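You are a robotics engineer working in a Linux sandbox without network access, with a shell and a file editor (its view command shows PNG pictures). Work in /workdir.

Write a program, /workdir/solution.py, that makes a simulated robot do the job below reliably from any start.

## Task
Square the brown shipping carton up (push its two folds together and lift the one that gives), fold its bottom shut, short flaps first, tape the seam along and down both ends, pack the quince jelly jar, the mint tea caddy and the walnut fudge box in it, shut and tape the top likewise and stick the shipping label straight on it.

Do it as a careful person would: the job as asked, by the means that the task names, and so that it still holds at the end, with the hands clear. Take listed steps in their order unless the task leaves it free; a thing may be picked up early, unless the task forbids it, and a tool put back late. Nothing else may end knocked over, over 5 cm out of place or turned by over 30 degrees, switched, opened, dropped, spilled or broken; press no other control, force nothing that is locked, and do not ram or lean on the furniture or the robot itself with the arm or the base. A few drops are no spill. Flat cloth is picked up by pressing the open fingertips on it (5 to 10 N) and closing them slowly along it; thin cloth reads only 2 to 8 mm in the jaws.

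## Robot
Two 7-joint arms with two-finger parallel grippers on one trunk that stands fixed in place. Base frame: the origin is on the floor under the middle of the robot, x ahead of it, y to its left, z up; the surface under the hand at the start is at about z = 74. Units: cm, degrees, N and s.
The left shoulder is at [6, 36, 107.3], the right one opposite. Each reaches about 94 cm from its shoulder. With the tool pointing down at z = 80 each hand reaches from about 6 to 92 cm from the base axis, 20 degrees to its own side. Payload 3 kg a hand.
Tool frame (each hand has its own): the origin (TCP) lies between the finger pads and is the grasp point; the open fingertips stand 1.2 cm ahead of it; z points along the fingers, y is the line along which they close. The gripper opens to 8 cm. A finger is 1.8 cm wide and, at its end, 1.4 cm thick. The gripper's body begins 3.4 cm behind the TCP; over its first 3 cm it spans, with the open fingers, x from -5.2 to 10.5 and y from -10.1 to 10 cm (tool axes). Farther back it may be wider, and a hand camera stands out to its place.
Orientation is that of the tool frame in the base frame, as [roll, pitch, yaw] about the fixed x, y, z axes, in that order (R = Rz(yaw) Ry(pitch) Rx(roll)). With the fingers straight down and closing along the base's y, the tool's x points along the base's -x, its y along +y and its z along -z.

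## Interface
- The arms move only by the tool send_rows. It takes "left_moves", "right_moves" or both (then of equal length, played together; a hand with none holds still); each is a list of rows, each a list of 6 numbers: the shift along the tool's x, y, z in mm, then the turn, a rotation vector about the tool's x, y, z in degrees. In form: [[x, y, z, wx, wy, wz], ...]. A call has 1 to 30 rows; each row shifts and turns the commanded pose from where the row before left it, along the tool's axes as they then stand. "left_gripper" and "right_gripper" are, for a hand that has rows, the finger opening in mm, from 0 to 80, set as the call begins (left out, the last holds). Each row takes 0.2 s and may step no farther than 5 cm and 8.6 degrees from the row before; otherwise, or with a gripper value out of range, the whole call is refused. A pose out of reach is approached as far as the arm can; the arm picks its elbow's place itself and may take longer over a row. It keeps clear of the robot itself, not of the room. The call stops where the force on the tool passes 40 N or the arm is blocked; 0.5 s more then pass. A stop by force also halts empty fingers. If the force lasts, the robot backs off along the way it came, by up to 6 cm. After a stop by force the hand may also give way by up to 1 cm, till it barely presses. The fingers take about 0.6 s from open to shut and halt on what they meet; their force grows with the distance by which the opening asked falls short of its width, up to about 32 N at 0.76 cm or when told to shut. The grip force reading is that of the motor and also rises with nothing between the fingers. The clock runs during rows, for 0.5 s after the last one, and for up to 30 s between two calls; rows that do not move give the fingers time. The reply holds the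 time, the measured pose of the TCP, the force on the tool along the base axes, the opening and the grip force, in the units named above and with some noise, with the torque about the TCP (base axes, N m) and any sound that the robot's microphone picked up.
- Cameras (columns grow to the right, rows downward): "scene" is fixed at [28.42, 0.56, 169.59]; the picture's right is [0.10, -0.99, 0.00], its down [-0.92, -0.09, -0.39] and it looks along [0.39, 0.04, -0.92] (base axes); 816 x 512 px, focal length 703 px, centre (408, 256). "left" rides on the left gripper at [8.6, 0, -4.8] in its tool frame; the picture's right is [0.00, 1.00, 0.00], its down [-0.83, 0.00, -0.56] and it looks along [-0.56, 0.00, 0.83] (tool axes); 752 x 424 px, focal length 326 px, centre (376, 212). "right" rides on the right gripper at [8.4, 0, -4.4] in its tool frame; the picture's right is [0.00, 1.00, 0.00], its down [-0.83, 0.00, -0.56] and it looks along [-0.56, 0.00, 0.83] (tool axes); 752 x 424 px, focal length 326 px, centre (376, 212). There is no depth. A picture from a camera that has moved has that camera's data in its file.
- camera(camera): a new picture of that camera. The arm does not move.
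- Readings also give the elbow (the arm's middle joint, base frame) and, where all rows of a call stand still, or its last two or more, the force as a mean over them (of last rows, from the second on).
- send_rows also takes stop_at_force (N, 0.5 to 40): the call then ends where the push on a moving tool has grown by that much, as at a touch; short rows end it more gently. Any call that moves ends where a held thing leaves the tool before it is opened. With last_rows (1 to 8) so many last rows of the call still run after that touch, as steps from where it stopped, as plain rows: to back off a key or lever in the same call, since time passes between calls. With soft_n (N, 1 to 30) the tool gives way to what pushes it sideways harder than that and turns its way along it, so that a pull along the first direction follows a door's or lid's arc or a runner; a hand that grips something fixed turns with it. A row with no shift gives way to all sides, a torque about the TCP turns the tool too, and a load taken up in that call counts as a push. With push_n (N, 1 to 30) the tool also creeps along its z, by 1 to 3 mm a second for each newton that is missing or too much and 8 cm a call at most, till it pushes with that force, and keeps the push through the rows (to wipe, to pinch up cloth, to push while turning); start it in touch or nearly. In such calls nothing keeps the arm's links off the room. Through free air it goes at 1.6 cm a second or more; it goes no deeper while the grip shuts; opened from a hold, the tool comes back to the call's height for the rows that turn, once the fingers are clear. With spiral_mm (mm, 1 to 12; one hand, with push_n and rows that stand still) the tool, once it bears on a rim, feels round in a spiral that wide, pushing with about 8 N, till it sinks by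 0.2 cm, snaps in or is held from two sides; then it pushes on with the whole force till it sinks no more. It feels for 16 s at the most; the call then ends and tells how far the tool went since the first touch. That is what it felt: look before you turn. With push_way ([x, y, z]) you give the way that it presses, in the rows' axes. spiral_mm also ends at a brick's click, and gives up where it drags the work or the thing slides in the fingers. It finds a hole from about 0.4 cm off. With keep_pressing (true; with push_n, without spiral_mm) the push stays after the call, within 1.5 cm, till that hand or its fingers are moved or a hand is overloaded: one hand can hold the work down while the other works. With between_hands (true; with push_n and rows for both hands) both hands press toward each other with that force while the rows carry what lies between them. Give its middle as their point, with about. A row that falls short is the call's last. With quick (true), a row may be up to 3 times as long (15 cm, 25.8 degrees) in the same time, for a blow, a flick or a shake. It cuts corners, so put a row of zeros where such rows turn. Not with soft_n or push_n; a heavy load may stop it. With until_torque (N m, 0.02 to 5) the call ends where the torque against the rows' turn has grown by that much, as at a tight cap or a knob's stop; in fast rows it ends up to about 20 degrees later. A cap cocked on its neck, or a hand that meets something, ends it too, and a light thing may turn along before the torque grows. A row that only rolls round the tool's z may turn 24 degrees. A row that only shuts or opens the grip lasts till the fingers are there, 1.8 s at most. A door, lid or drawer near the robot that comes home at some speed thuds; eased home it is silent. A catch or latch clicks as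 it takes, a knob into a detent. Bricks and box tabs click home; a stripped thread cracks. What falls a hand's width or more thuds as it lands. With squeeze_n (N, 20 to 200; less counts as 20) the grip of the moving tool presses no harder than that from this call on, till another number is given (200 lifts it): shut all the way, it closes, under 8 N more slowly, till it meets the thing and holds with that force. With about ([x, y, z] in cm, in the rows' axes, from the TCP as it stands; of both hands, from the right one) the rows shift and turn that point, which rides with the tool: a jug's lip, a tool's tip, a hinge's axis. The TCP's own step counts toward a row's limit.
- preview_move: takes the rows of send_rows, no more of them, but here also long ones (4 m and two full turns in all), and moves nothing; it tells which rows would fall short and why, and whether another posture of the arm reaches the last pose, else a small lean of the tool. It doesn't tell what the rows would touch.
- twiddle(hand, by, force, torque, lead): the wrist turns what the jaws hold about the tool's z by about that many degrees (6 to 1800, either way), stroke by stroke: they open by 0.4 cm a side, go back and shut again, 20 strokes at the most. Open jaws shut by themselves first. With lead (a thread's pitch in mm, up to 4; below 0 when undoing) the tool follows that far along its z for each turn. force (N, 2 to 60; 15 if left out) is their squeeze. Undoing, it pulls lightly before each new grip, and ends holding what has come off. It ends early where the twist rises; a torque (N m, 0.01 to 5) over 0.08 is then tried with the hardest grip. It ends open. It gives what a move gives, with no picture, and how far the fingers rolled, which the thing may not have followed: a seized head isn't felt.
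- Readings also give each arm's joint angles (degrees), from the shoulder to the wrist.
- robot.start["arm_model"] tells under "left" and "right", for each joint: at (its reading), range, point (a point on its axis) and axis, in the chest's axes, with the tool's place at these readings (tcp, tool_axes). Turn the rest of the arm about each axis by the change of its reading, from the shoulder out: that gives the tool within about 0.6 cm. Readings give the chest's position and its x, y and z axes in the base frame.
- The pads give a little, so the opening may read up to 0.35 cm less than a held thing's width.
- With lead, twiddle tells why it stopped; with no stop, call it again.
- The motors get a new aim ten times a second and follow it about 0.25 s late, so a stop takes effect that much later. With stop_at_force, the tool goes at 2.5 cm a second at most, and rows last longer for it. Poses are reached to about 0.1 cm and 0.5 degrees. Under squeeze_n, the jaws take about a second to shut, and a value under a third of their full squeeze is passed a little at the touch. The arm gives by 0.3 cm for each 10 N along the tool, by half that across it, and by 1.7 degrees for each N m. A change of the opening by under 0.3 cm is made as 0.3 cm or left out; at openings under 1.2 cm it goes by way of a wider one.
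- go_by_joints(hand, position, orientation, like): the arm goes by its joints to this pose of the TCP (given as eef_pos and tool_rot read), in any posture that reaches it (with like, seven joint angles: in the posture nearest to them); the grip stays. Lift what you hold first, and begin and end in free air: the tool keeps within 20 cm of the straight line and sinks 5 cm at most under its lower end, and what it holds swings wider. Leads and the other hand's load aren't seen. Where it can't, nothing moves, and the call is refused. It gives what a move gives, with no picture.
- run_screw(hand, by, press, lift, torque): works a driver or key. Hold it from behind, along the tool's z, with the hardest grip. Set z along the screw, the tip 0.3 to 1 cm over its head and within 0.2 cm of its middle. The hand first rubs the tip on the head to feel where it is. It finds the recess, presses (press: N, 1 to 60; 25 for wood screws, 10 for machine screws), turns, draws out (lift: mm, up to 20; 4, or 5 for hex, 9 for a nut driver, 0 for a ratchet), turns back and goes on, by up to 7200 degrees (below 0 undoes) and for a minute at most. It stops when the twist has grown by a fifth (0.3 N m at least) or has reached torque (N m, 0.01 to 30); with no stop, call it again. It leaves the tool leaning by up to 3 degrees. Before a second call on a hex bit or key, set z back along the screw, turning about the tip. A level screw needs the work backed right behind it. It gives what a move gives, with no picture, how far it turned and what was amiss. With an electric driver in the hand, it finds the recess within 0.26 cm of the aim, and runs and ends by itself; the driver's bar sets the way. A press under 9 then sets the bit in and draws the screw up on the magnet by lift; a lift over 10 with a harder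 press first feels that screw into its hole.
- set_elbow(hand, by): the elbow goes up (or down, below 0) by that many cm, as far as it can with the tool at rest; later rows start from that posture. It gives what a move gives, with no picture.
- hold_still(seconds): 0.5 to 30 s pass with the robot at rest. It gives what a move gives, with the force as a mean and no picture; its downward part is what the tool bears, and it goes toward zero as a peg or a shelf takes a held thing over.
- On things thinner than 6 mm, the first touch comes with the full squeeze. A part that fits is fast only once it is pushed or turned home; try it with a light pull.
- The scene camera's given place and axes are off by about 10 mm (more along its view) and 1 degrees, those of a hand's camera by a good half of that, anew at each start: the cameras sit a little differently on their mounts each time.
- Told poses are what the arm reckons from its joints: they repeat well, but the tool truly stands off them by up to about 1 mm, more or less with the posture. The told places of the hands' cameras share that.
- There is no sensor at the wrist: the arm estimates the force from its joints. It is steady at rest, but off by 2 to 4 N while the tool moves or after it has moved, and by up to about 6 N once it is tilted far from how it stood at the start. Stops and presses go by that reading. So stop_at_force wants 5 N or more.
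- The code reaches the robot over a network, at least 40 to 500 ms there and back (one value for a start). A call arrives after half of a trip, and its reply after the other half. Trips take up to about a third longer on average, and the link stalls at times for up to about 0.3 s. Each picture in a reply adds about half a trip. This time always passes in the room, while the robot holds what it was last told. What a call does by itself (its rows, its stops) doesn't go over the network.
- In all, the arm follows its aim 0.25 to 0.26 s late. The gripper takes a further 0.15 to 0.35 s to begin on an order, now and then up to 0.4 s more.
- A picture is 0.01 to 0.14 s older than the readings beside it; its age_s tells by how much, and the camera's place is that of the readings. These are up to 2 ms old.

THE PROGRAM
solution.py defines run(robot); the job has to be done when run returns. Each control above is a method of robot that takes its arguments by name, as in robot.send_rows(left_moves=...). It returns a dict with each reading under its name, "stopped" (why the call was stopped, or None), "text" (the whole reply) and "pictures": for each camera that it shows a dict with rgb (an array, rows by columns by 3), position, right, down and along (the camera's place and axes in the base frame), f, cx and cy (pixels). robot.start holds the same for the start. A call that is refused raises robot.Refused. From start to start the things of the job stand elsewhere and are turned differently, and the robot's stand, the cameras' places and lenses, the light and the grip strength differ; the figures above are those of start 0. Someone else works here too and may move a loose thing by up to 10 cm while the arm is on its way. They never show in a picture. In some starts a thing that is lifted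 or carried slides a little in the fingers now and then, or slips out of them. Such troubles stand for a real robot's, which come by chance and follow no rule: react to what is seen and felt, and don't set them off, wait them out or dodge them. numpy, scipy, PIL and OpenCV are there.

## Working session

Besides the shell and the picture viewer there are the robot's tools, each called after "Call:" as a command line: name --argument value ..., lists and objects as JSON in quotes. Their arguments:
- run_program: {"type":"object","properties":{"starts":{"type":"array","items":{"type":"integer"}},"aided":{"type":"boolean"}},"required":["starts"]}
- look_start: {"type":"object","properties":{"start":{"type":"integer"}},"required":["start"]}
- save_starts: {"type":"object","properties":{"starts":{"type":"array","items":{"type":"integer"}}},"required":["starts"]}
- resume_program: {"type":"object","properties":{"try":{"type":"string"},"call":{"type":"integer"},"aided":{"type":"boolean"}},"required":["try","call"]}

Start 0 reads:
t: 0.0
left_eef_pos: [51.9, 32.83, 108.44]
left_tool_rot: [-180.0, 0.0, -179.9]
left_ft_force: [0.0, 0.0, 0.0]
left_wrist_torque: [0.0, 0.0, 0.0]
left_grip_width: 7.99
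left_gripper_force: 0.0
left_joint angles: [-1.1, -15.6, 4.7, 133.7, 1.4, 62.0, 2.9]
left_elbow: [5.4, 35.3, 139.91]
right_eef_pos: [66.59, -14.32, 109.27]
right_tool_rot: [-180.0, 0.0, 180.0]
right_ft_force: [0.0, 0.0, 0.0]
right_wrist_torque: [0.0, 0.0, 0.0]
right_grip_width: 7.99
right_gripper_force: 0.2
right_joint angles: [14.7, 16.1, 5.7, 94.0, -1.7, 69.9, 20.8]
right_elbow: [21.9, -31.0, 135.41]
chest position: [-0.01, -0.0, 107.31]
chest axes: [[1.0, 0.0, 0.0], [0.0, 1.0, 0.0], [0.0, 0.0, 1.0]]
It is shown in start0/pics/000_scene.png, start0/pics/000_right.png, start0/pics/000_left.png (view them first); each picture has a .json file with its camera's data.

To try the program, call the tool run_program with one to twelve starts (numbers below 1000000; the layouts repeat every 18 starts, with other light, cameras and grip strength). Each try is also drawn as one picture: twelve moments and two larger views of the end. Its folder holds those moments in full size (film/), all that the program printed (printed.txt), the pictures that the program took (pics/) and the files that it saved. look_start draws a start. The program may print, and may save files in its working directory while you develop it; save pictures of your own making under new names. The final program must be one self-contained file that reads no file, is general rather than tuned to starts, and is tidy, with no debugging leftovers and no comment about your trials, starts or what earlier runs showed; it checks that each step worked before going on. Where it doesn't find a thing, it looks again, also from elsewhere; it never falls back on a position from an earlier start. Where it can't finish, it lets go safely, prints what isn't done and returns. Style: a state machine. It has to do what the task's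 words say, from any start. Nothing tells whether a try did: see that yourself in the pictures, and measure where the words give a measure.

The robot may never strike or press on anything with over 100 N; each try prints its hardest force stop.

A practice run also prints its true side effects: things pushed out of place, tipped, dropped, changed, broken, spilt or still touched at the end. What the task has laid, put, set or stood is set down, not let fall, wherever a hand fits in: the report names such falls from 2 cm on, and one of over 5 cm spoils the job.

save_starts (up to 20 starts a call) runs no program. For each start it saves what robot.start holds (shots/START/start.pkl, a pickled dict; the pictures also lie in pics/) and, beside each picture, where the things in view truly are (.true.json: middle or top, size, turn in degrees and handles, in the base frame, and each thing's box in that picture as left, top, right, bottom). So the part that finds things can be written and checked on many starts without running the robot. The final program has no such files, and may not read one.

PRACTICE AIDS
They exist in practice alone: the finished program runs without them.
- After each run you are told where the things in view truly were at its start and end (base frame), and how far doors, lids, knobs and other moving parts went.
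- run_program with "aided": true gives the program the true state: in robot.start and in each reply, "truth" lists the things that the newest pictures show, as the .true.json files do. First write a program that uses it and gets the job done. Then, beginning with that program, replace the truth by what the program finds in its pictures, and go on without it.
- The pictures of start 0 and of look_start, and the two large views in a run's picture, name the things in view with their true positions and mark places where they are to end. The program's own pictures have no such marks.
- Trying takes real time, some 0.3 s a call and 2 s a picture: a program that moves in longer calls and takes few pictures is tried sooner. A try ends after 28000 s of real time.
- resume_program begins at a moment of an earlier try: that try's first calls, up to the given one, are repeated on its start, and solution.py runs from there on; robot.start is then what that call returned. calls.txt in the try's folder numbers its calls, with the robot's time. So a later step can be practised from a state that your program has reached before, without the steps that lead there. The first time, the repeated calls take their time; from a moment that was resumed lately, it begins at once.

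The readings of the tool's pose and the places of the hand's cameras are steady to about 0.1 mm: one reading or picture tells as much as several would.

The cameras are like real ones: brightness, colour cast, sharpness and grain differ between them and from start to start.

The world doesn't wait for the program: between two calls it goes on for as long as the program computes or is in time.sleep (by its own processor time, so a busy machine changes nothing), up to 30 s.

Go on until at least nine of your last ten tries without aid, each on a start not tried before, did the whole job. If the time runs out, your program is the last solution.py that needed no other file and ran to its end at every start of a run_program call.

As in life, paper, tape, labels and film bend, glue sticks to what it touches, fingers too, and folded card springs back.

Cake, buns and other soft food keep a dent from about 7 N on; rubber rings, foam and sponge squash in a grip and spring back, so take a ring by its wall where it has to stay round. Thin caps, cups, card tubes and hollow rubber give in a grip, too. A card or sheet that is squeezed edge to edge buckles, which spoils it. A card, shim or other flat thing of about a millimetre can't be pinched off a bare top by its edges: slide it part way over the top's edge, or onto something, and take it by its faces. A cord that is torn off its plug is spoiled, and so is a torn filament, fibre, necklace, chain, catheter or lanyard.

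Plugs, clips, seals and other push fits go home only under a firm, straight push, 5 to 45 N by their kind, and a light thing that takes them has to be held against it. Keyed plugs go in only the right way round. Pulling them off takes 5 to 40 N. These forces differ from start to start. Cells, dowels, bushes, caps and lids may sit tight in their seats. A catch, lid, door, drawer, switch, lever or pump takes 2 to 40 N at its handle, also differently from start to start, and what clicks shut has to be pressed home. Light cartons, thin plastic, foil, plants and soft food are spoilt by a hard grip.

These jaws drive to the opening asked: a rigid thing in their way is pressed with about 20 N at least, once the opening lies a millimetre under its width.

```bash
cd /workdir; ls -laR . | head -50; cat start0/pics/*.json; nproc; free -g; python3 -V
```

```text
.:
total 16
drwxr-xr-x  4 agent agent 4096 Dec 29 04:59 .
drwxr-xr-x 22 root  root  4096 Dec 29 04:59 ..
drwxr-xr-x  2 agent agent 4096 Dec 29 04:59 pics
drwxr-xr-x  3 agent agent 4096 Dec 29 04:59 start0

./pics:
total 8
drwxr-xr-x 2 agent agent 4096 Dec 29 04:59 .
drwxr-xr-x 4 agent agent 4096 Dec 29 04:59 ..

./start0:
total 12
drwxr-xr-x 3 agent agent 4096 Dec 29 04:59 .
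drwxr-xr-x 4 agent agent 4096 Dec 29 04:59 ..
drwxr-xr-x 2 agent agent 4096 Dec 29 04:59 pics

./start0/pics:
total 1468
drwxr-xr-x 2 agent agent   4096 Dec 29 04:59 .
drwxr-xr-x 3 agent agent   4096 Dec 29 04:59 ..
-rw-r--r-- 1 agent agent    190 Jan  1  1970 000_left.json
-rw-r--r-- 1 agent agent 378060 Jan  1  1970 000_left.png
-rw-r--r-- 1 agent agent    192 Jan  1  1970 000_right.json
-rw-r--r-- 1 agent agent 462063 Jan  1  1970 000_right.png
-rw-r--r-- 1 agent agent    194 Jan  1  1970 000_scene.json
-rw-r--r-- 1 agent agent 635300 Jan  1  1970 000_scene.png
{"position": [43.35, 32.84, 113.18], "right": [-0.0019, 1.0, -0.0013], "down": [0.8271, 0.0023, 0.562], "along": [0.562, -0.0, -0.8271], "f": 325.9, "cx": 376.0, "cy": 212.0, "age_s": 0.036}{"position": [58.22, -14.24, 113.79], "right": [0.0007, 1.0, -0.001], "down": [0.8263, -0.0, 0.5632], "along": [0.5632, -0.0011, -0.8263], "f": 325.9, "cx": 376.0, "cy": 212.0, "age_s": 0.031}{"position": [28.42, 0.56, 169.59], "right": [0.0999, -0.995, 0.0], "down": [-0.9173, -0.0921, -0.3874], "along": [0.3854, 0.0387, -0.9219], "f": 703.4, "cx": 408.0, "cy": 256.0, "age_s": 0.077}2
               total        used        free      shared  buff/cache   available
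Mem:               3           0           3           0           0           3
Swap:              0           0           0
Python 3.13.15
```

View /workdir/start0/pics/000_scene.png

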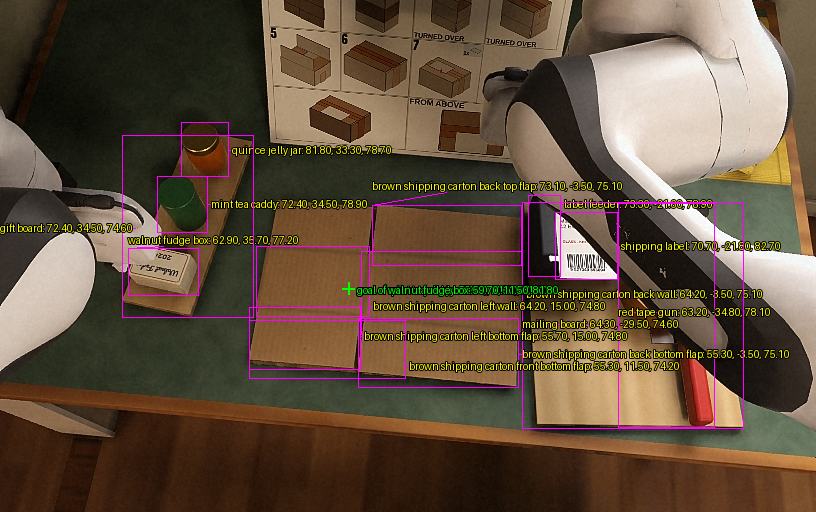

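View /workdir/start0/pics/000_right.png

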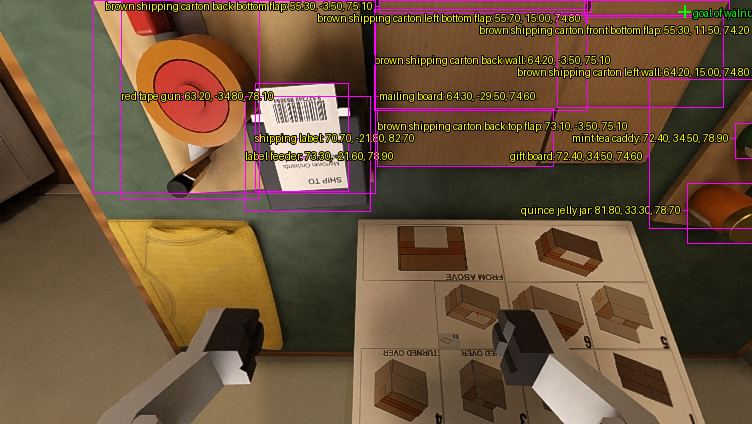

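View /workdir/start0/pics/000_left.png

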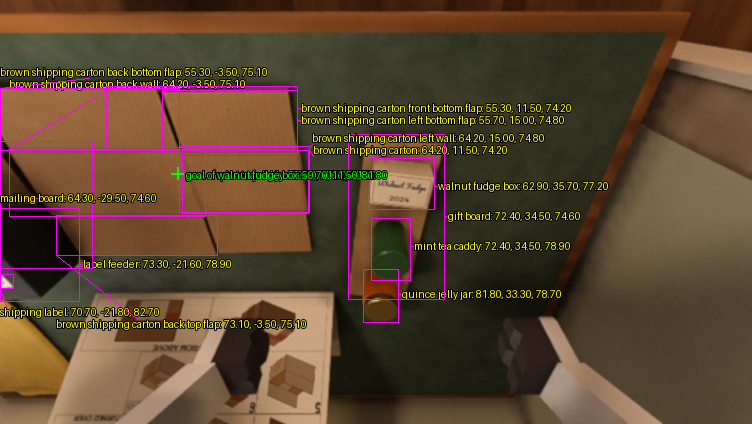

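Call:
save_starts --starts '[0,1,2,3,4,5,6,7,8,9,10,11,12,13,14,15,16,17]'

```text
shots/0: start.pkl, pics/000_scene.true.json, pics/000_right.true.json, pics/000_left.true.json
shots/1: start.pkl, pics/000_scene.true.json, pics/000_right.true.json, pics/000_left.true.json
shots/2: start.pkl, pics/000_scene.true.json, pics/000_right.true.json, pics/000_left.true.json
shots/3: start.pkl, pics/000_scene.true.json, pics/000_right.true.json, pics/000_left.true.json
shots/4: start.pkl, pics/000_scene.true.json, pics/000_right.true.json, pics/000_left.true.json
shots/5: start.pkl, pics/000_scene.true.json, pics/000_right.true.json, pics/000_left.true.json
shots/6: start.pkl, pics/000_scene.true.json, pics/000_right.true.json, pics/000_left.true.json
shots/7: start.pkl, pics/000_scene.true.json, pics/000_right.true.json, pics/000_left.true.json
shots/8: start.pkl, pics/000_scene.true.json, pics/000_right.true.json, pics/000_left.true.json
shots/9: start.pkl, pics/000_scene.true.json, pics/000_right.true.json, pics/000_left.true.json
shots/10: start.pkl, pics/000_scene.true.json, pics/000_right.true.json, pics/000_left.true.json
shots/11: start.pkl, pics/000_scene.true.json, pics/000_right.true.json, pics/000_left.true.json
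shots/12: start.pkl, pics/000_scene.true.json, pics/000_right.true.json, pics/000_left.true.json
shots/13: start.pkl, pics/000_scene.true.json, pics/000_right.true.json, pics/000_left.true.json
shots/14: start.pkl, pics/000_scene.true.json, pics/000_right.true.json, pics/000_left.true.json
shots/15: start.pkl, pics/000_scene.true.json, pics/000_right.true.json, pics/000_left.true.json
shots/16: start.pkl, pics/000_scene.true.json, pics/000_right.true.json, pics/000_left.true.json
shots/17: start.pkl, pics/000_scene.true.json, pics/000_right.true.json, pics/000_left.true.json
```

Call:
look_start --start 1

```text
t: 0.0
left_eef_pos: [58.02, 26.74, 101.1]
left_tool_rot: [-180.0, 0.0, 180.0]
left_ft_force: [0.0, 0.0, 0.0]
left_wrist_torque: [0.0, 0.0, 0.0]
left_grip_width: 8.01
left_gripper_force: 0.1
left_joint angles: [6.5, 0.7, 3.6, 127.1, 0.0, 52.2, 10.1]
left_elbow: [14.52, 34.5, 138.8]
right_eef_pos: [50.25, -19.53, 101.49]
right_tool_rot: [-180.0, 0.0, -180.0]
right_ft_force: [0.0, 0.0, 0.0]
right_wrist_torque: [0.0, 0.0, 0.0]
right_grip_width: 8.01
right_gripper_force: 0.1
right_joint angles: [15.1, -8.8, 5.2, 137.5, 1.0, 51.3, 19.7]
right_elbow: [9.0, -34.4, 139.8]
chest position: [-0.01, -0.01, 107.31]
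chest axes: [[1.0, 0.0, 0.0], [0.0, 1.0, 0.0], [0.0, 0.0, 1.0]]
pictures: runs/002_start1/pics/000_scene.png, runs/002_start1/pics/000_right.png, runs/002_start1/pics/000_left.png
```

```bash
cd /workdir; ls shots/0 shots/0/pics; python3 -c "
import json
d=json.load(open('shots/0/pics/000_scene.true.json'))
print(type(d))
for t in (d if isinstance(d,list) else d.items()): print(t)
"; python3 -c "
import pickle
d=pickle.load(open('shots/0/start.pkl','rb'))
for k,v in d.items():
    if k=='pictures':
        for c,p in v.items(): print(c,{a:(b if a!='rgb' else b.shape) for a,b in p.items()})
    else: print(k,repr(v))
"; pip list 2>/dev/null
```

```text
shots/0:
pics
start.pkl

shots/0/pics:
000_left.json
000_left.png
000_left.true.json
000_right.json
000_right.png
000_right.true.json
000_scene.json
000_scene.png
000_scene.true.json
<class 'dict'>
('time_s', 0.0)
('things', [{'name': 'brown shipping carton', 'centre': [64.2, 11.5, 74.2], 'size': [22.0, 10.1, 0.4], 'yaw': -90.0, 'tilt': 0, 'foot_top_z': [74.0, 74.3]}, {'name': 'quince jelly jar', 'centre': [81.8, 33.3, 78.7], 'size': [5.4, 5.4, 7.1], 'yaw': 83.0, 'tilt': 0, 'foot_top_z': [75.2, 82.3], 'box': [181, 122, 228, 176]}, {'name': 'brown shipping carton inside', 'top': [59.7, 11.5, 81.8], 'size': [20.8, 13.8], 'yaw': -90.0}, {'name': 'mint tea caddy', 'centre': [72.4, 34.5, 78.9], 'size': [5.2, 5.2, 7.5], 'yaw': 83.0, 'tilt': 0, 'foot_top_z': [75.2, 82.7], 'box': [157, 176, 207, 232]}, {'name': 'walnut fudge box', 'centre': [62.9, 35.7, 77.2], 'size': [7.5, 4.6, 4.0], 'yaw': 83.0, 'tilt': 0, 'foot_top_z': [75.2, 79.2], 'box': [128, 248, 198, 295]}, {'name': 'shipping label', 'centre': [70.7, -21.8, 82.7], 'size': [7.6, 11.4, 0.0], 'yaw': -86.0, 'tilt': 0, 'foot_top_z': [82.6, 82.8], 'box': [555, 212, 617, 279]},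 {'name': 'label feeder', 'centre': [73.3, -21.6, 78.9], 'size': [12.0, 11.8, 7.5], 'yaw': -86.0, 'tilt': 0, 'foot_top_z': [75.2, 82.7], 'box': [528, 195, 560, 276]}, {'name': 'brown shipping carton back wall', 'centre': [64.2, -3.5, 75.1], 'moves': 'turns', 'axis': [-1.0, 0.0, 0.0], 'pivot': [64.2, -14.5, 74.9], 'now': 178.0, 'shut_open': [90.0, 0.0], 'box': [361, 251, 522, 334]}, {'name': 'brown shipping carton back top flap', 'centre': [73.1, -3.5, 75.1], 'handles': [[76.1, -3.5, 75.1]], 'moves': 'turns', 'axis': [0.0, 1.0, 0.0], 'pivot': [69.3, -3.5, 75.1], 'now': 0.0, 'shut_open': [90.0, 0.0], 'box': [372, 205, 521, 265]}, {'name': 'red tape gun', 'centre': [63.2, -34.8, 78.1], 'size': [30.7, 12.5, 5.8], 'yaw': 4.0, 'tilt': 0, 'foot_top_z': [75.2, 81.0], 'handles': [[54.0, -37.2, 78.1]], 'box': [618, 203, 714, 427]}, {'name': 'brown shipping carton back bottom flap', 'centre': [55.3, -3.5, 75.1], 'handles': [[52.3, -7.1, 75.1]], 'moves': 'turns', 'axis': [0.0, -1.0, 0.0], 'pivot': [59.1, -3.5, 75.1], 'now': 0.0, 'shut_open': [90.0, 0.0], 'box': [358, 318, 518, 387]}, {'name': 'mailing board', 'centre': [64.3, -29.5, 74.6], 'size': [27.5, 33.0, 1.2], 'yaw': -86.0, 'tilt': 0, 'foot_top_z': [74.0, 75.2], 'box': [522, 202, 743, 428]}, {'name': 'brown shipping carton left bottom flap', 'centre': [55.7, 15.0, 74.8], 'handles': [[52.7, 12.6, 74.9]], 'moves': 'turns', 'axis': [0.0, -1.0, 0.03], 'pivot': [59.5, 15.0, 74.8], 'now': 0.0, 'shut_open': [90.0, 0.0], 'box': [249, 307, 360, 369]}, {'name': 'gift board', 'centre': [72.4, 34.5, 74.6], 'size': [10.0, 29.0, 1.2], 'yaw': 83.0, 'tilt': 0, 'foot_top_z': [74.0, 75.2], 'box': [122, 135, 253, 317]}, {'name': 'brown shipping carton left wall', 'centre': [64.2, 15.0, 74.8], 'moves': 'turns', 'axis': [-1.0, 0.0, 0.0], 'pivot':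 [64.2, 7.5, 74.9], 'now': 2.0, 'shut_open': [90.0, 0.0], 'box': [256, 246, 369, 316]}, {'name': 'brown shipping carton front bottom flap', 'centre': [55.3, 11.5, 74.2], 'handles': [[52.3, 15.1, 74.2]], 'moves': 'turns', 'axis': [0.0, 1.0, 0.0], 'pivot': [59.1, 11.5, 74.2], 'now': 0.0, 'shut_open': [90.0, 0.0], 'box': [249, 320, 405, 378]}])
stopped None
text 't: 0.0\nleft_eef_pos: [51.9, 32.83, 108.44]\nleft_tool_rot: [-180.0, 0.0, -179.9]\nleft_ft_force: [0.0, 0.0, 0.0]\nleft_wrist_torque: [0.0, 0.0, 0.0]\nleft_grip_width: 7.99\nleft_gripper_force: 0.0\nleft_joint angles: [-1.1, -15.6, 4.7, 133.7, 1.4, 62.0, 2.9]\nleft_elbow: [5.4, 35.3, 139.91]\nright_eef_pos: [66.59, -14.32, 109.27]\nright_tool_rot: [-180.0, 0.0, 180.0]\nright_ft_force: [0.0, 0.0, 0.0]\nright_wrist_torque: [0.0, 0.0, 0.0]\nright_grip_width: 7.99\nright_gripper_force: 0.2\nright_joint angles: [14.7, 16.1, 5.7, 94.0, -1.7, 69.9, 20.8]\nright_elbow: [21.9, -31.0, 135.41]\nchest position: [-0.01, -0.0, 107.31]\nchest axes: [[1.0, 0.0, 0.0], [0.0, 1.0, 0.0], [0.0, 0.0, 1.0]]'
t 0.0
left_eef_pos [51.9, 32.83, 108.44]
left_tool_rot [-180.0, 0.0, -179.9]
left_ft_force [0.0, 0.0, 0.0]
left_wrist_torque [0.0, 0.0, 0.0]
left_grip_width 7.99
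left_gripper_force 0.0
left_joint angles [-1.1, -15.6, 4.7, 133.7, 1.4, 62.0, 2.9]
left_elbow [5.4, 35.3, 139.91]
right_eef_pos [66.59, -14.32, 109.27]
right_tool_rot [-180.0, 0.0, 180.0]
right_ft_force [0.0, 0.0, 0.0]
right_wrist_torque [0.0, 0.0, 0.0]
right_grip_width 7.99
right_gripper_force 0.2
right_joint angles [14.7, 16.1, 5.7, 94.0, -1.7, 69.9, 20.8]
right_elbow [21.9, -31.0, 135.41]
chest position [-0.01, -0.0, 107.31]
chest axes [[1.0, 0.0, 0.0], [0.0, 1.0, 0.0], [0.0, 0.0, 1.0]]
scene {'position': array([ 28.42,   0.56, 169.59]), 'right': array([ 0.0999, -0.995 ,  0.    ]), 'down': array([-0.9173, -0.0921, -0.3874]), 'along': array([ 0.3854,  0.0387, -0.9219]), 'f': 703.4, 'cx': 408.0, 'cy': 256.0, 'age_s': 0.077, 'rgb': (512, 816, 3)}
right {'position': array([ 58.22, -14.24, 113.79]), 'right': array([ 7.e-04,  1.e+00, -1.e-03]), 'down': array([ 0.8263, -0.    ,  0.5632]), 'along': array([ 0.5632, -0.0011, -0.8263]), 'f': 325.9, 'cx': 376.0, 'cy': 212.0, 'age_s': 0.031, 'rgb': (424, 752, 3)}
left {'position': array([ 43.35,  32.84, 113.18]), 'right': array([-0.0019,  1.    , -0.0013]), 'down': array([0.8271, 0.0023, 0.562 ]), 'along': array([ 0.562 , -0.    , -0.8271]), 'f': 325.9, 'cx': 376.0, 'cy': 212.0, 'age_s': 0.036, 'rgb': (424, 752, 3)}
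arm_model {'left': {'at': [-1.08, -15.62, 4.71, 133.66, 1.45, 61.97, 2.89], 'range': [[-164.0, 164.0], [-99.0, 99.0], [-164.0, 164.0], [6.0, 174.0], [-164.0, 164.0], [-33.0, 179.0], [-209.0, 119.0]], 'point': [[6.0, 36.0, 0.0], [6.0, 36.0, 0.0], [-2.51, 35.84, 30.43], [5.42, 35.31, 32.65], [43.13, 33.27, 21.85], [43.13, 33.27, 21.85], [51.91, 32.84, 11.14]], 'axis': [[0.0, 0.0, -1.0], [-0.0189, 0.9998, 0.0], [0.2692, 0.0051, -0.9631], [0.0603, 0.9979, 0.0221], [-0.8812, 0.0428, 0.4707], [0.0484, 0.9988, -0.0002], [0.0008, 0.0001, 1.0]], 'slides': [False, False, False, False, False, False, False], 'tcp': [51.9, 32.84, 1.14], 'tool_axes': [[-1.0, -0.002, 0.0008], [-0.002, 1.0, -0.0001], [-0.0008, -0.0001, -1.0]]}, 'right': {'at': [14.75, 16.1, 5.65, 94.02, -1.67, 69.95, 20.78], 'range': [[-164.0, 164.0], [-99.0, 99.0], [-164.0, 164.0], [6.0, 174.0], [-164.0, 164.0], [-33.0, 179.0], [-209.0, 119.0]], 'point': [[6.0, -36.0, 0.0], [6.0, -36.0, 0.0], [14.48, -33.77, 30.36], [21.9, -30.98, 28.08], [58.36, -17.42, 22.68], [58.36, -17.42, 22.68], [66.59, -14.3, 11.98]], 'axis': [[0.0, 0.0, 1.0], [-0.2546, 0.9671, 0.0], [0.2682, 0.0706, 0.9608], [-0.3448, 0.9383, 0.0273], [0.8785, 0.3329, -0.3426], [-0.3543, 0.9351, -0.0001], [0.0003, 0.0, -1.0]], 'slides': [False, False, False, False, False, False, False], 'tcp': [66.6, -14.3, 1.98], 'tool_axes': [[-1.0, 0.0006, -0.0003], [0.0006, 1.0, 0.0], [0.0003, 0.0, -1.0]]}}
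```

View /workdir/shots/1/pics/000_scene.png

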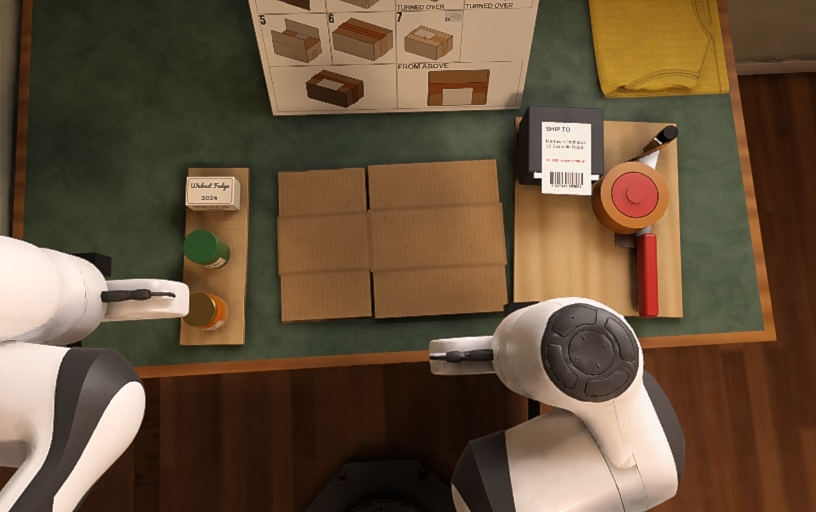

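```bash
cd /workdir; mkdir -p tmp; cat > tmp/mont.py <<'E'
import sys
from PIL import Image, ImageDraw
def mont(files,out,cols=3,scale=1.0,labels=None):
    ims=[Image.open(f).convert('RGB') for f in files]
    w,h=ims[0].size; w=int(w*scale);h=int(h*scale)
    rows=(len(ims)+cols-1)//cols
    M=Image.new('RGB',(w*cols,h*rows))
    for i,im in enumerate(ims):
        im=im.resize((w,h),Image.LANCZOS)
        ImageDraw.Draw(im).text((3,3),labels[i] if labels else files[i],fill=(255,255,0))
        M.paste(im,((i%cols)*w,(i//cols)*h))
    M.save(out)
if __name__=='__main__':
    mont(sys.argv[4:],sys.argv[1],int(sys.argv[2]),float(sys.argv[3]))
E
python3 tmp/mont.py tmp/m1.png 3 0.75 shots/{0,1,2,3,4,5,6,7,8}/pics/000_scene.png
python3 tmp/mont.py tmp/m2.png 3 0.75 shots/{9,10,11,12,13,14,15,16,17}/pics/000_scene.png
python3 - <<'E'
import json
for s in range(18):
    T={}
    for c in ('scene','left','right'):
        for t in json.load(open(f'shots/{s}/pics/000_{c}.true.json'))['things']: T[t['name']]=t
    print('---',s)
    for n,t in T.items():
        if 'moves' in t: continue
        print('  ',n,t.get('centre',t.get('top')),t['size'],t['yaw'],t.get('handles',''))
    if s>2: break
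E
```

```text
--- 0
   brown shipping carton [64.2, 11.5, 74.2] [22.0, 10.1, 0.4] -90.0 
   quince jelly jar [81.8, 33.3, 78.7] [5.4, 5.4, 7.1] 83.0 
   brown shipping carton inside [59.7, 11.5, 81.8] [20.8, 13.8] -90.0 
   mint tea caddy [72.4, 34.5, 78.9] [5.2, 5.2, 7.5] 83.0 
   walnut fudge box [62.9, 35.7, 77.2] [7.5, 4.6, 4.0] 83.0 
   shipping label [70.7, -21.8, 82.7] [7.6, 11.4, 0.0] -86.0 
   label feeder [73.3, -21.6, 78.9] [12.0, 11.8, 7.5] -86.0 
   red tape gun [63.2, -34.8, 78.1] [30.7, 12.5, 5.8] 4.0 [[54.0, -37.2, 78.1]]
   mailing board [64.3, -29.5, 74.6] [27.5, 33.0, 1.2] -86.0 
   gift board [72.4, 34.5, 74.6] [10.0, 29.0, 1.2] 83.0 
--- 1
   brown shipping carton [69.2, 1.5, 74.2] [22.0, 10.1, 0.4] -90.0 
   quince jelly jar [58.8, 23.1, 78.7] [5.4, 5.4, 7.1] -93.0 
   brown shipping carton inside [64.7, 1.5, 81.8] [20.8, 13.8] -90.0 
   mint tea caddy [68.3, 22.7, 78.9] [5.2, 5.2, 7.5] -93.0 
   walnut fudge box [77.8, 22.2, 77.2] [7.5, 4.6, 4.0] -93.0 
   shipping label [79.1, -33.8, 82.7] [7.6, 11.4, 0.0] -95.0 
   gift board [68.3, 22.7, 74.6] [10.0, 29.0, 1.2] -93.0 
   mailing board [71.5, -40.3, 74.6] [27.5, 33.0, 1.2] -95.0 
   red tape gun [69.6, -45.3, 78.1] [30.7, 12.5, 5.8] -5.0 [[60.1, -46.2, 78.1]]
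--- 2
   brown shipping carton [69.2, 1.5, 74.2] [22.0, 10.1, 0.4] -90.0 
   quince jelly jar [80.8, 21.1, 78.7] [5.4, 5.4, 7.1] 69.0 
   brown shipping carton inside [64.7, 1.5, 81.8] [20.8, 13.8] -90.0 
   mint tea caddy [71.9, 24.6, 78.9] [5.2, 5.2, 7.5] 69.0 
   walnut fudge box [63.1, 28.0, 77.2] [7.5, 4.6, 4.0] 69.0 
   shipping label [79.1, -34.9, 82.7] [7.6, 11.4, 0.0] -98.0 
   gift board [71.9, 24.6, 74.6] [10.0, 29.0, 1.2] 69.0 
   label feeder [81.7, -35.3, 78.9] [12.0, 11.8, 7.5] -98.0 
--- 3
   brown shipping carton [64.2, 6.5, 74.2] [22.0, 10.1, 0.4] -90.0 
   quince jelly jar [54.6, 26.0, 78.7] [5.4, 5.4, 7.1] -83.0 
   brown shipping carton inside [59.7, 6.5, 81.8] [20.8, 13.8] -90.0 
   mint tea caddy [64.0, 27.2, 78.9] [5.2, 5.2, 7.5] -83.0 
   walnut fudge box [73.5, 28.5, 77.2] [7.5, 4.6, 4.0] -83.0 
   shipping label [73.0, -29.9, 82.7] [7.6, 11.4, 0.0] -100.0 
   label feeder [75.5, -30.3, 78.9] [12.0, 11.8, 7.5] -100.0 
   gift board [64.0, 27.2, 74.6] [10.0, 29.0, 1.2] -83.0 
   mailing board [64.9, -35.8, 74.6] [27.5, 33.0, 1.2] -100.0 
   red tape gun [62.6, -40.6, 78.1] [30.7, 12.5, 5.8] -10.0 [[53.0, -40.8, 78.1]]
```

View /workdir/tmp/m1.png

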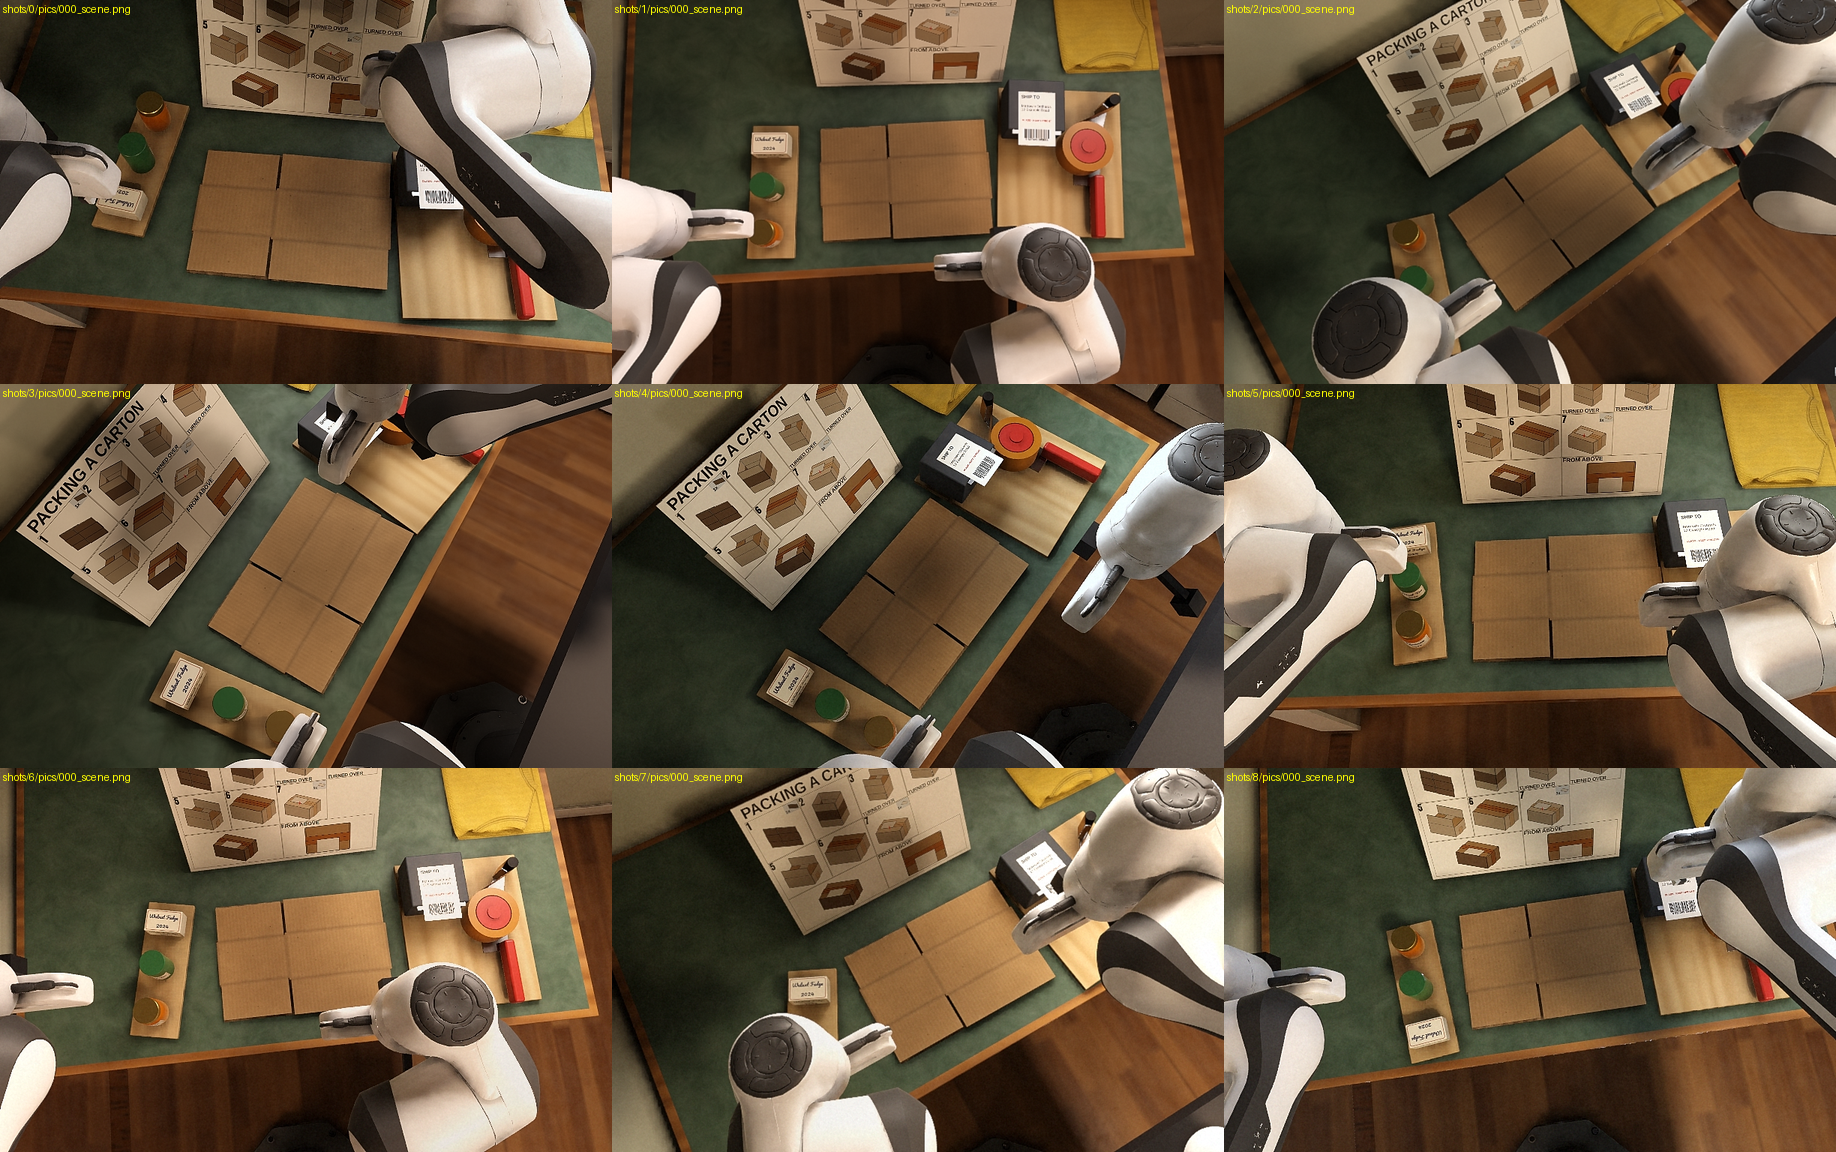

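View /workdir/tmp/m2.png

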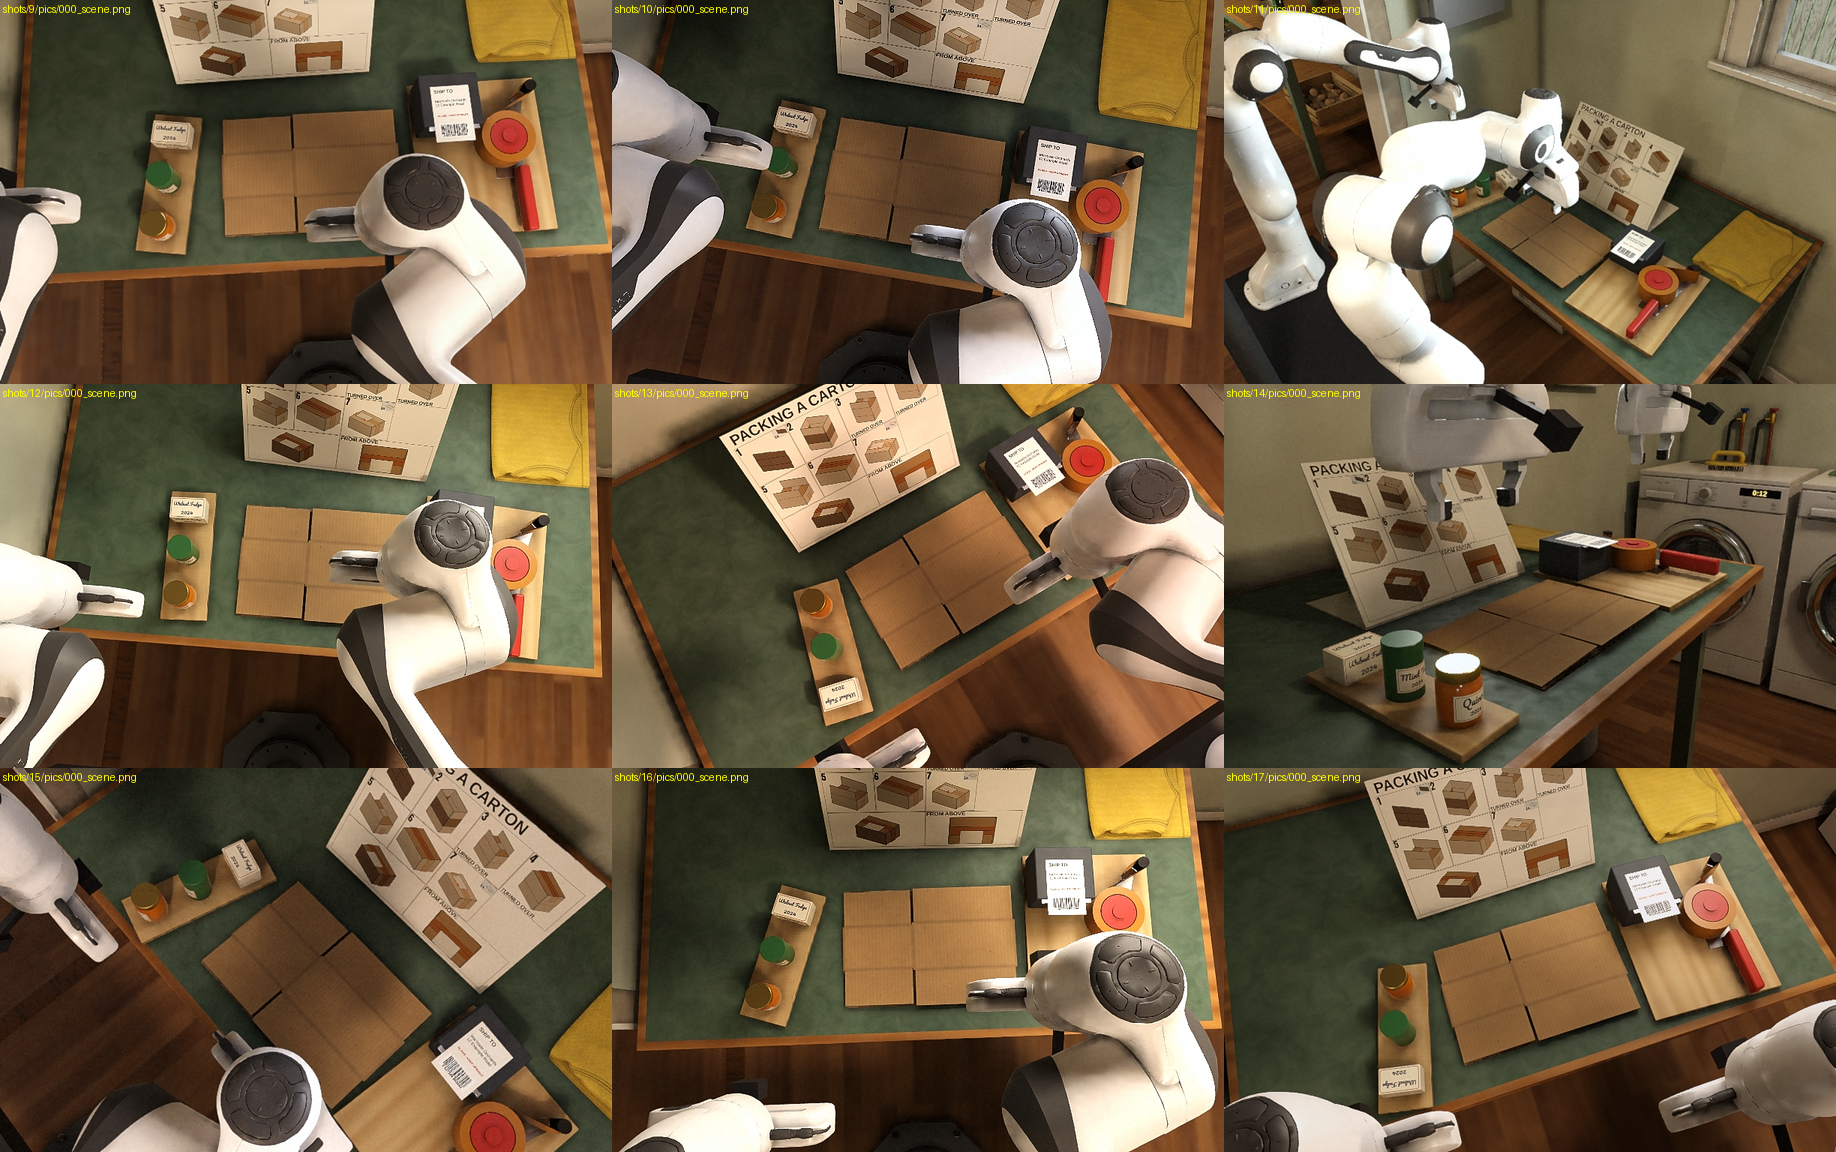

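```bash
cd /workdir; python3 - <<'E'
import json,pickle
for s in range(18):
    T={}
    for c in ('scene','left','right'):
        for t in json.load(open(f'shots/{s}/pics/000_{c}.true.json'))['things']: T[t['name']]=t
    d=pickle.load(open(f'shots/{s}/start.pkl','rb'))
    def g(n):
        t=T.get(n)
        return (str(t['centre'][:2])+' %4d'%t['yaw']).ljust(20) if t else '-'.ljust(20)
    print('%2d'%s,'C',g('brown shipping carton'),'G',g('gift board'),'M',g('mailing board'),'F',g('label feeder'),'T',g('red tape gun'),d['left_eef_pos'],d['right_eef_pos'],d['pictures']['scene']['position'],d['pictures']['scene']['f'], d['pictures']['left']['f'], T['brown shipping carton']['size'],T['brown shipping carton']['centre'][2])
names=set()
for s in range(18):
    for c in ('scene','left','right'):
        for t in json.load(open(f'shots/{s}/pics/000_{c}.true.json'))['things']:
            if t['name'] not in names: names.add(t['name']); print(s,t)
print([k for k in json.load(open(f'shots/0/pics/000_scene.true.json'))])
E
python3 - <<'E'
from PIL import Image
im=Image.open('/workdir/shots/4/pics/000_scene.png').crop((0,0,400,320)).resize((1600,1280),Image.LANCZOS).rotate(-45,expand=False,resample=Image.BICUBIC); im.save('/workdir/tmp/a.png')
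E
```

```text
 0 C [64.2, 11.5]  -90    G [72.4, 34.5]   83    M [64.3, -29.5]  -86   F [73.3, -21.6]  -86   T [63.2, -34.8]    4   [51.9, 32.83, 108.44] [66.59, -14.32, 109.27] [ 28.42   0.56 169.59] 703.4 325.9 [22.0, 10.1, 0.4] 74.2
 1 C [69.2, 1.5]  -90     G [68.3, 22.7]  -93    M [71.5, -40.3]  -95   F -                    T [69.6, -45.3]   -5   [58.02, 26.74, 101.1] [50.25, -19.53, 101.49] [ 50.74  -4.75 172.85] 606.0 325.9 [22.0, 10.1, 0.4] 74.2
 2 C [69.2, 1.5]  -90     G [71.9, 24.6]   69    M -                    F [81.7, -35.3]  -98   T -                    [56.71, 24.53, 106.87] [56.83, -17.99, 110.79] [ 47.56  16.24 170.67] 620.8 325.9 [22.0, 10.1, 0.4] 74.2
 3 C [64.2, 6.5]  -90     G [64.0, 27.2]  -83    M [64.9, -35.8] -100   F [75.5, -30.3] -100   T [62.6, -40.6]  -10   [49.83, 34.5, 103.42] [63.8, -13.49, 104.02] [ 47.34  28.58 169.22] 686.2 325.9 [22.0, 10.1, 0.4] 74.2
 4 C [64.2, 11.5]  -90    G [63.9, 31.3]  -80    M -                    F -                    T -                    [47.65, 35.74, 106.39] [40.87, -4.01, 106.39] [ 45.38  30.15 169.36] 666.2 325.9 [22.0, 10.1, 0.4] 74.2
 5 C [69.2, 1.5]  -90     G [71.3, 23.9]  -83    M [69.8, -38.6]  -88   F [79.2, -31.1]  -88   T [68.6, -43.8]    2   [61.97, 26.58, 104.76] [54.75, -23.53, 101.39] [ 33.66  -1.03 169.72] 703.4 325.9 [22.0, 10.1, 0.4] 74.2
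 6 C [69.2, 1.5]  -90     G [69.3, 24.3] -101    M [70.6, -42.1]  -90   F [80.3, -34.9]  -90   T -                    [60.3, 33.29, 107.72] [52.37, -16.17, 106.42] [ 50.56  -3.   174.42] 614.2 325.9 [22.0, 10.1, 0.4] 74.2
 7 C [64.2, -3.5]  -90    G [64.3, 20.4] -115    M -                    F [72.8, -37.1]  -84   T -                    [52.54, 17.2, 101.35] [54.08, -22.4, 107.98] [ 42.61   8.38 169.71] 630.5 325.9 [22.0, 10.1, 0.4] 74.2
 8 C [64.2, 6.5]  -90     G [61.4, 26.8]   96    M [65.3, -35.5]  -90   F [74.9, -28.4]  -90   T [63.8, -40.7]    0   [56.35, 38.93, 105.61] [64.95, -22.99, 110.51] [ 42.05   4.59 172.45] 614.5 325.9 [22.0, 10.1, 0.4] 74.2
 9 C [64.2, 11.5]  -90    G [63.5, 33.4]  -98    M -                    F [75.3, -24.3]  -89   T -                    [52.4, 45.72, 105.89] [48.34, -4.12, 104.08] [ 42.18   5.98 174.44] 645.7 325.9 [22.0, 10.1, 0.4] 74.2
10 C [64.2, 6.5]  -90     G [63.4, 26.6]  -93    M -                    F [73.1, -28.2]  -91   T -                    [58.7, 28.23, 105.45] [50.8, -13.14, 106.94] [ 46.93  -3.63 172.48] 613.8 325.9 [22.0, 10.1, 0.4] 74.2
11 C [69.2, 1.5]  -90     G [68.6, 25.1] -101    M [71.4, -39.8]  -84   F [80.2, -31.7]  -84   T -                    [60.68, 31.45, 109.04] [50.61, -22.04, 110.23] [-18.68 -91.42 190.09] 703.4 325.9 [22.0, 10.1, 0.4] 74.2
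12 C [64.2, 1.5]  -90     G [64.1, 24.0]  -88    M -                    F [74.6, -34.5]  -94   T -                    [49.76, 30.96, 102.65] [56.89, -16.0, 104.78] [ 45.8   -2.74 173.17] 602.0 325.9 [22.0, 10.1, 0.4] 74.2
13 C [69.2, 1.5]  -90     G [67.8, 22.7]   76    M [72.0, -41.1]  -87   F [81.3, -33.4]  -87   T -                    [46.0, 23.06, 106.79] [56.1, -16.9, 103.19] [ 51.09   9.5  170.39] 594.5 325.9 [22.0, 10.1, 0.4] 74.2
14 C [69.2, -3.5]  -90    G [69.2, 19.7]  -90    M [70.5, -44.6]  -94   F [80.5, -38.1]  -94   T [68.7, -49.7]   -4   [55.07, 20.99, 101.32] [58.97, -25.81, 102.53] [ 21.32  58.25 109.76] 703.4 325.9 [22.0, 10.1, 0.4] 74.2
15 C [74.2, 1.5]  -90     G [70.7, 23.8] -104    M [76.2, -40.4]  -95   F -                    T [74.2, -45.4]   -5   [51.54, 20.21, 100.63] [55.43, -18.75, 101.71] [ 56.65 -21.27 169.63] 703.4 325.9 [22.0, 10.1, 0.4] 74.2
16 C [74.2, 6.5]  -90     G [73.4, 30.2] -107    M [76.9, -35.7]  -91   F [86.6, -28.7]  -91   T [75.3, -40.9]   -1   [46.62, 23.52, 107.36] [60.95, -13.51, 109.48] [ 57.9    2.47 172.41] 605.8 325.9 [22.0, 10.1, 0.4] 74.2
17 C [74.2, 16.5]  -90    G [71.1, 37.0]   79    M -                    F -                    T -                    [46.51, 37.01, 109.52] [40.72, -5.24, 105.76] [ 41.49  21.18 169.55] 651.5 325.9 [22.0, 10.1, 0.4] 74.2
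0 {'name': 'brown shipping carton', 'centre': [64.2, 11.5, 74.2], 'size': [22.0, 10.1, 0.4], 'yaw': -90.0, 'tilt': 0, 'foot_top_z': [74.0, 74.3]}
0 {'name': 'quince jelly jar', 'centre': [81.8, 33.3, 78.7], 'size': [5.4, 5.4, 7.1], 'yaw': 83.0, 'tilt': 0, 'foot_top_z': [75.2, 82.3], 'box': [181, 122, 228, 176]}
0 {'name': 'brown shipping carton inside', 'top': [59.7, 11.5, 81.8], 'size': [20.8, 13.8], 'yaw': -90.0}
0 {'name': 'mint tea caddy', 'centre': [72.4, 34.5, 78.9], 'size': [5.2, 5.2, 7.5], 'yaw': 83.0, 'tilt': 0, 'foot_top_z': [75.2, 82.7], 'box': [157, 176, 207, 232]}
0 {'name': 'walnut fudge box', 'centre': [62.9, 35.7, 77.2], 'size': [7.5, 4.6, 4.0], 'yaw': 83.0, 'tilt': 0, 'foot_top_z': [75.2, 79.2], 'box': [128, 248, 198, 295]}
0 {'name': 'shipping label', 'centre': [70.7, -21.8, 82.7], 'size': [7.6, 11.4, 0.0], 'yaw': -86.0, 'tilt': 0, 'foot_top_z': [82.6, 82.8], 'box': [555, 212, 617, 279]}
0 {'name': 'label feeder', 'centre': [73.3, -21.6, 78.9], 'size': [12.0, 11.8, 7.5], 'yaw': -86.0, 'tilt': 0, 'foot_top_z': [75.2, 82.7], 'box': [528, 195, 560, 276]}
0 {'name': 'brown shipping carton back wall', 'centre': [64.2, -3.5, 75.1], 'moves': 'turns', 'axis': [-1.0, 0.0, 0.0], 'pivot': [64.2, -14.5, 74.9], 'now': 178.0, 'shut_open': [90.0, 0.0], 'box': [361, 251, 522, 334]}
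0 {'name': 'brown shipping carton back top flap', 'centre': [73.1, -3.5, 75.1], 'handles': [[76.1, -3.5, 75.1]], 'moves': 'turns', 'axis': [0.0, 1.0, 0.0], 'pivot': [69.3, -3.5, 75.1], 'now': 0.0, 'shut_open': [90.0, 0.0], 'box': [372, 205, 521, 265]}
0 {'name': 'red tape gun', 'centre': [63.2, -34.8, 78.1], 'size': [30.7, 12.5, 5.8], 'yaw': 4.0, 'tilt': 0, 'foot_top_z': [75.2, 81.0], 'handles': [[54.0, -37.2, 78.1]], 'box': [618, 203, 714, 427]}
0 {'name': 'brown shipping carton back bottom flap', 'centre': [55.3, -3.5, 75.1], 'handles': [[52.3, -7.1, 75.1]], 'moves': 'turns', 'axis': [0.0, -1.0, 0.0], 'pivot': [59.1, -3.5, 75.1], 'now': 0.0, 'shut_open': [90.0, 0.0], 'box': [358, 318, 518, 387]}
0 {'name': 'mailing board', 'centre': [64.3, -29.5, 74.6], 'size': [27.5, 33.0, 1.2], 'yaw': -86.0, 'tilt': 0, 'foot_top_z': [74.0, 75.2], 'box': [522, 202, 743, 428]}
0 {'name': 'brown shipping carton left bottom flap', 'centre': [55.7, 15.0, 74.8], 'handles': [[52.7, 12.6, 74.9]], 'moves': 'turns', 'axis': [0.0, -1.0, 0.03], 'pivot': [59.5, 15.0, 74.8], 'now': 0.0, 'shut_open': [90.0, 0.0], 'box': [249, 307, 360, 369]}
0 {'name': 'gift board', 'centre': [72.4, 34.5, 74.6], 'size': [10.0, 29.0, 1.2], 'yaw': 83.0, 'tilt': 0, 'foot_top_z': [74.0, 75.2], 'box': [122, 135, 253, 317]}
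0 {'name': 'brown shipping carton left wall', 'centre': [64.2, 15.0, 74.8], 'moves': 'turns', 'axis': [-1.0, 0.0, 0.0], 'pivot': [64.2, 7.5, 74.9], 'now': 2.0, 'shut_open': [90.0, 0.0], 'box': [256, 246, 369, 316]}
0 {'name': 'brown shipping carton front bottom flap', 'centre': [55.3, 11.5, 74.2], 'handles': [[52.3, 15.1, 74.2]], 'moves': 'turns', 'axis': [0.0, 1.0, 0.0], 'pivot': [59.1, 11.5, 74.2], 'now': 0.0, 'shut_open': [90.0, 0.0], 'box': [249, 320, 405, 378]}
1 {'name': 'brown shipping carton left top flap', 'centre': [77.7, 5.0, 74.8], 'handles': [[80.7, 5.0, 74.8]], 'moves': 'turns', 'axis': [0.0, 1.0, -0.03], 'pivot': [73.9, 5.0, 74.8], 'now': 0.0, 'shut_open': [90.0, 0.0], 'box': [278, 168, 367, 218]}
3 {'name': 'brown shipping carton front top flap', 'centre': [73.1, 6.5, 74.2], 'handles': [[76.1, 6.5, 74.2]], 'moves': 'turns', 'axis': [0.0, -1.0, 0.0], 'pivot': [69.3, 6.5, 74.2], 'now': 0.0, 'shut_open': [90.0, 0.0], 'box': [276, 236, 376, 348]}
8 {'name': 'brown shipping carton right wall', 'centre': [64.2, -12.0, 74.4], 'moves': 'turns', 'axis': [-1.0, 0.0, 0.0], 'pivot': [64.2, -4.5, 74.3], 'now': 2.0, 'shut_open': [90.0, 0.0]}
11 {'name': 'brown shipping carton right bottom flap', 'centre': [60.7, -17.0, 74.4], 'handles': [[57.7, -14.6, 74.4]], 'moves': 'turns', 'axis': [0.0, 1.0, -0.03], 'pivot': [64.5, -17.0, 74.4], 'now': -0.0, 'shut_open': [90.0, 0.0], 'box': [406, 352, 476, 386]}
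['time_s', 'things']
```

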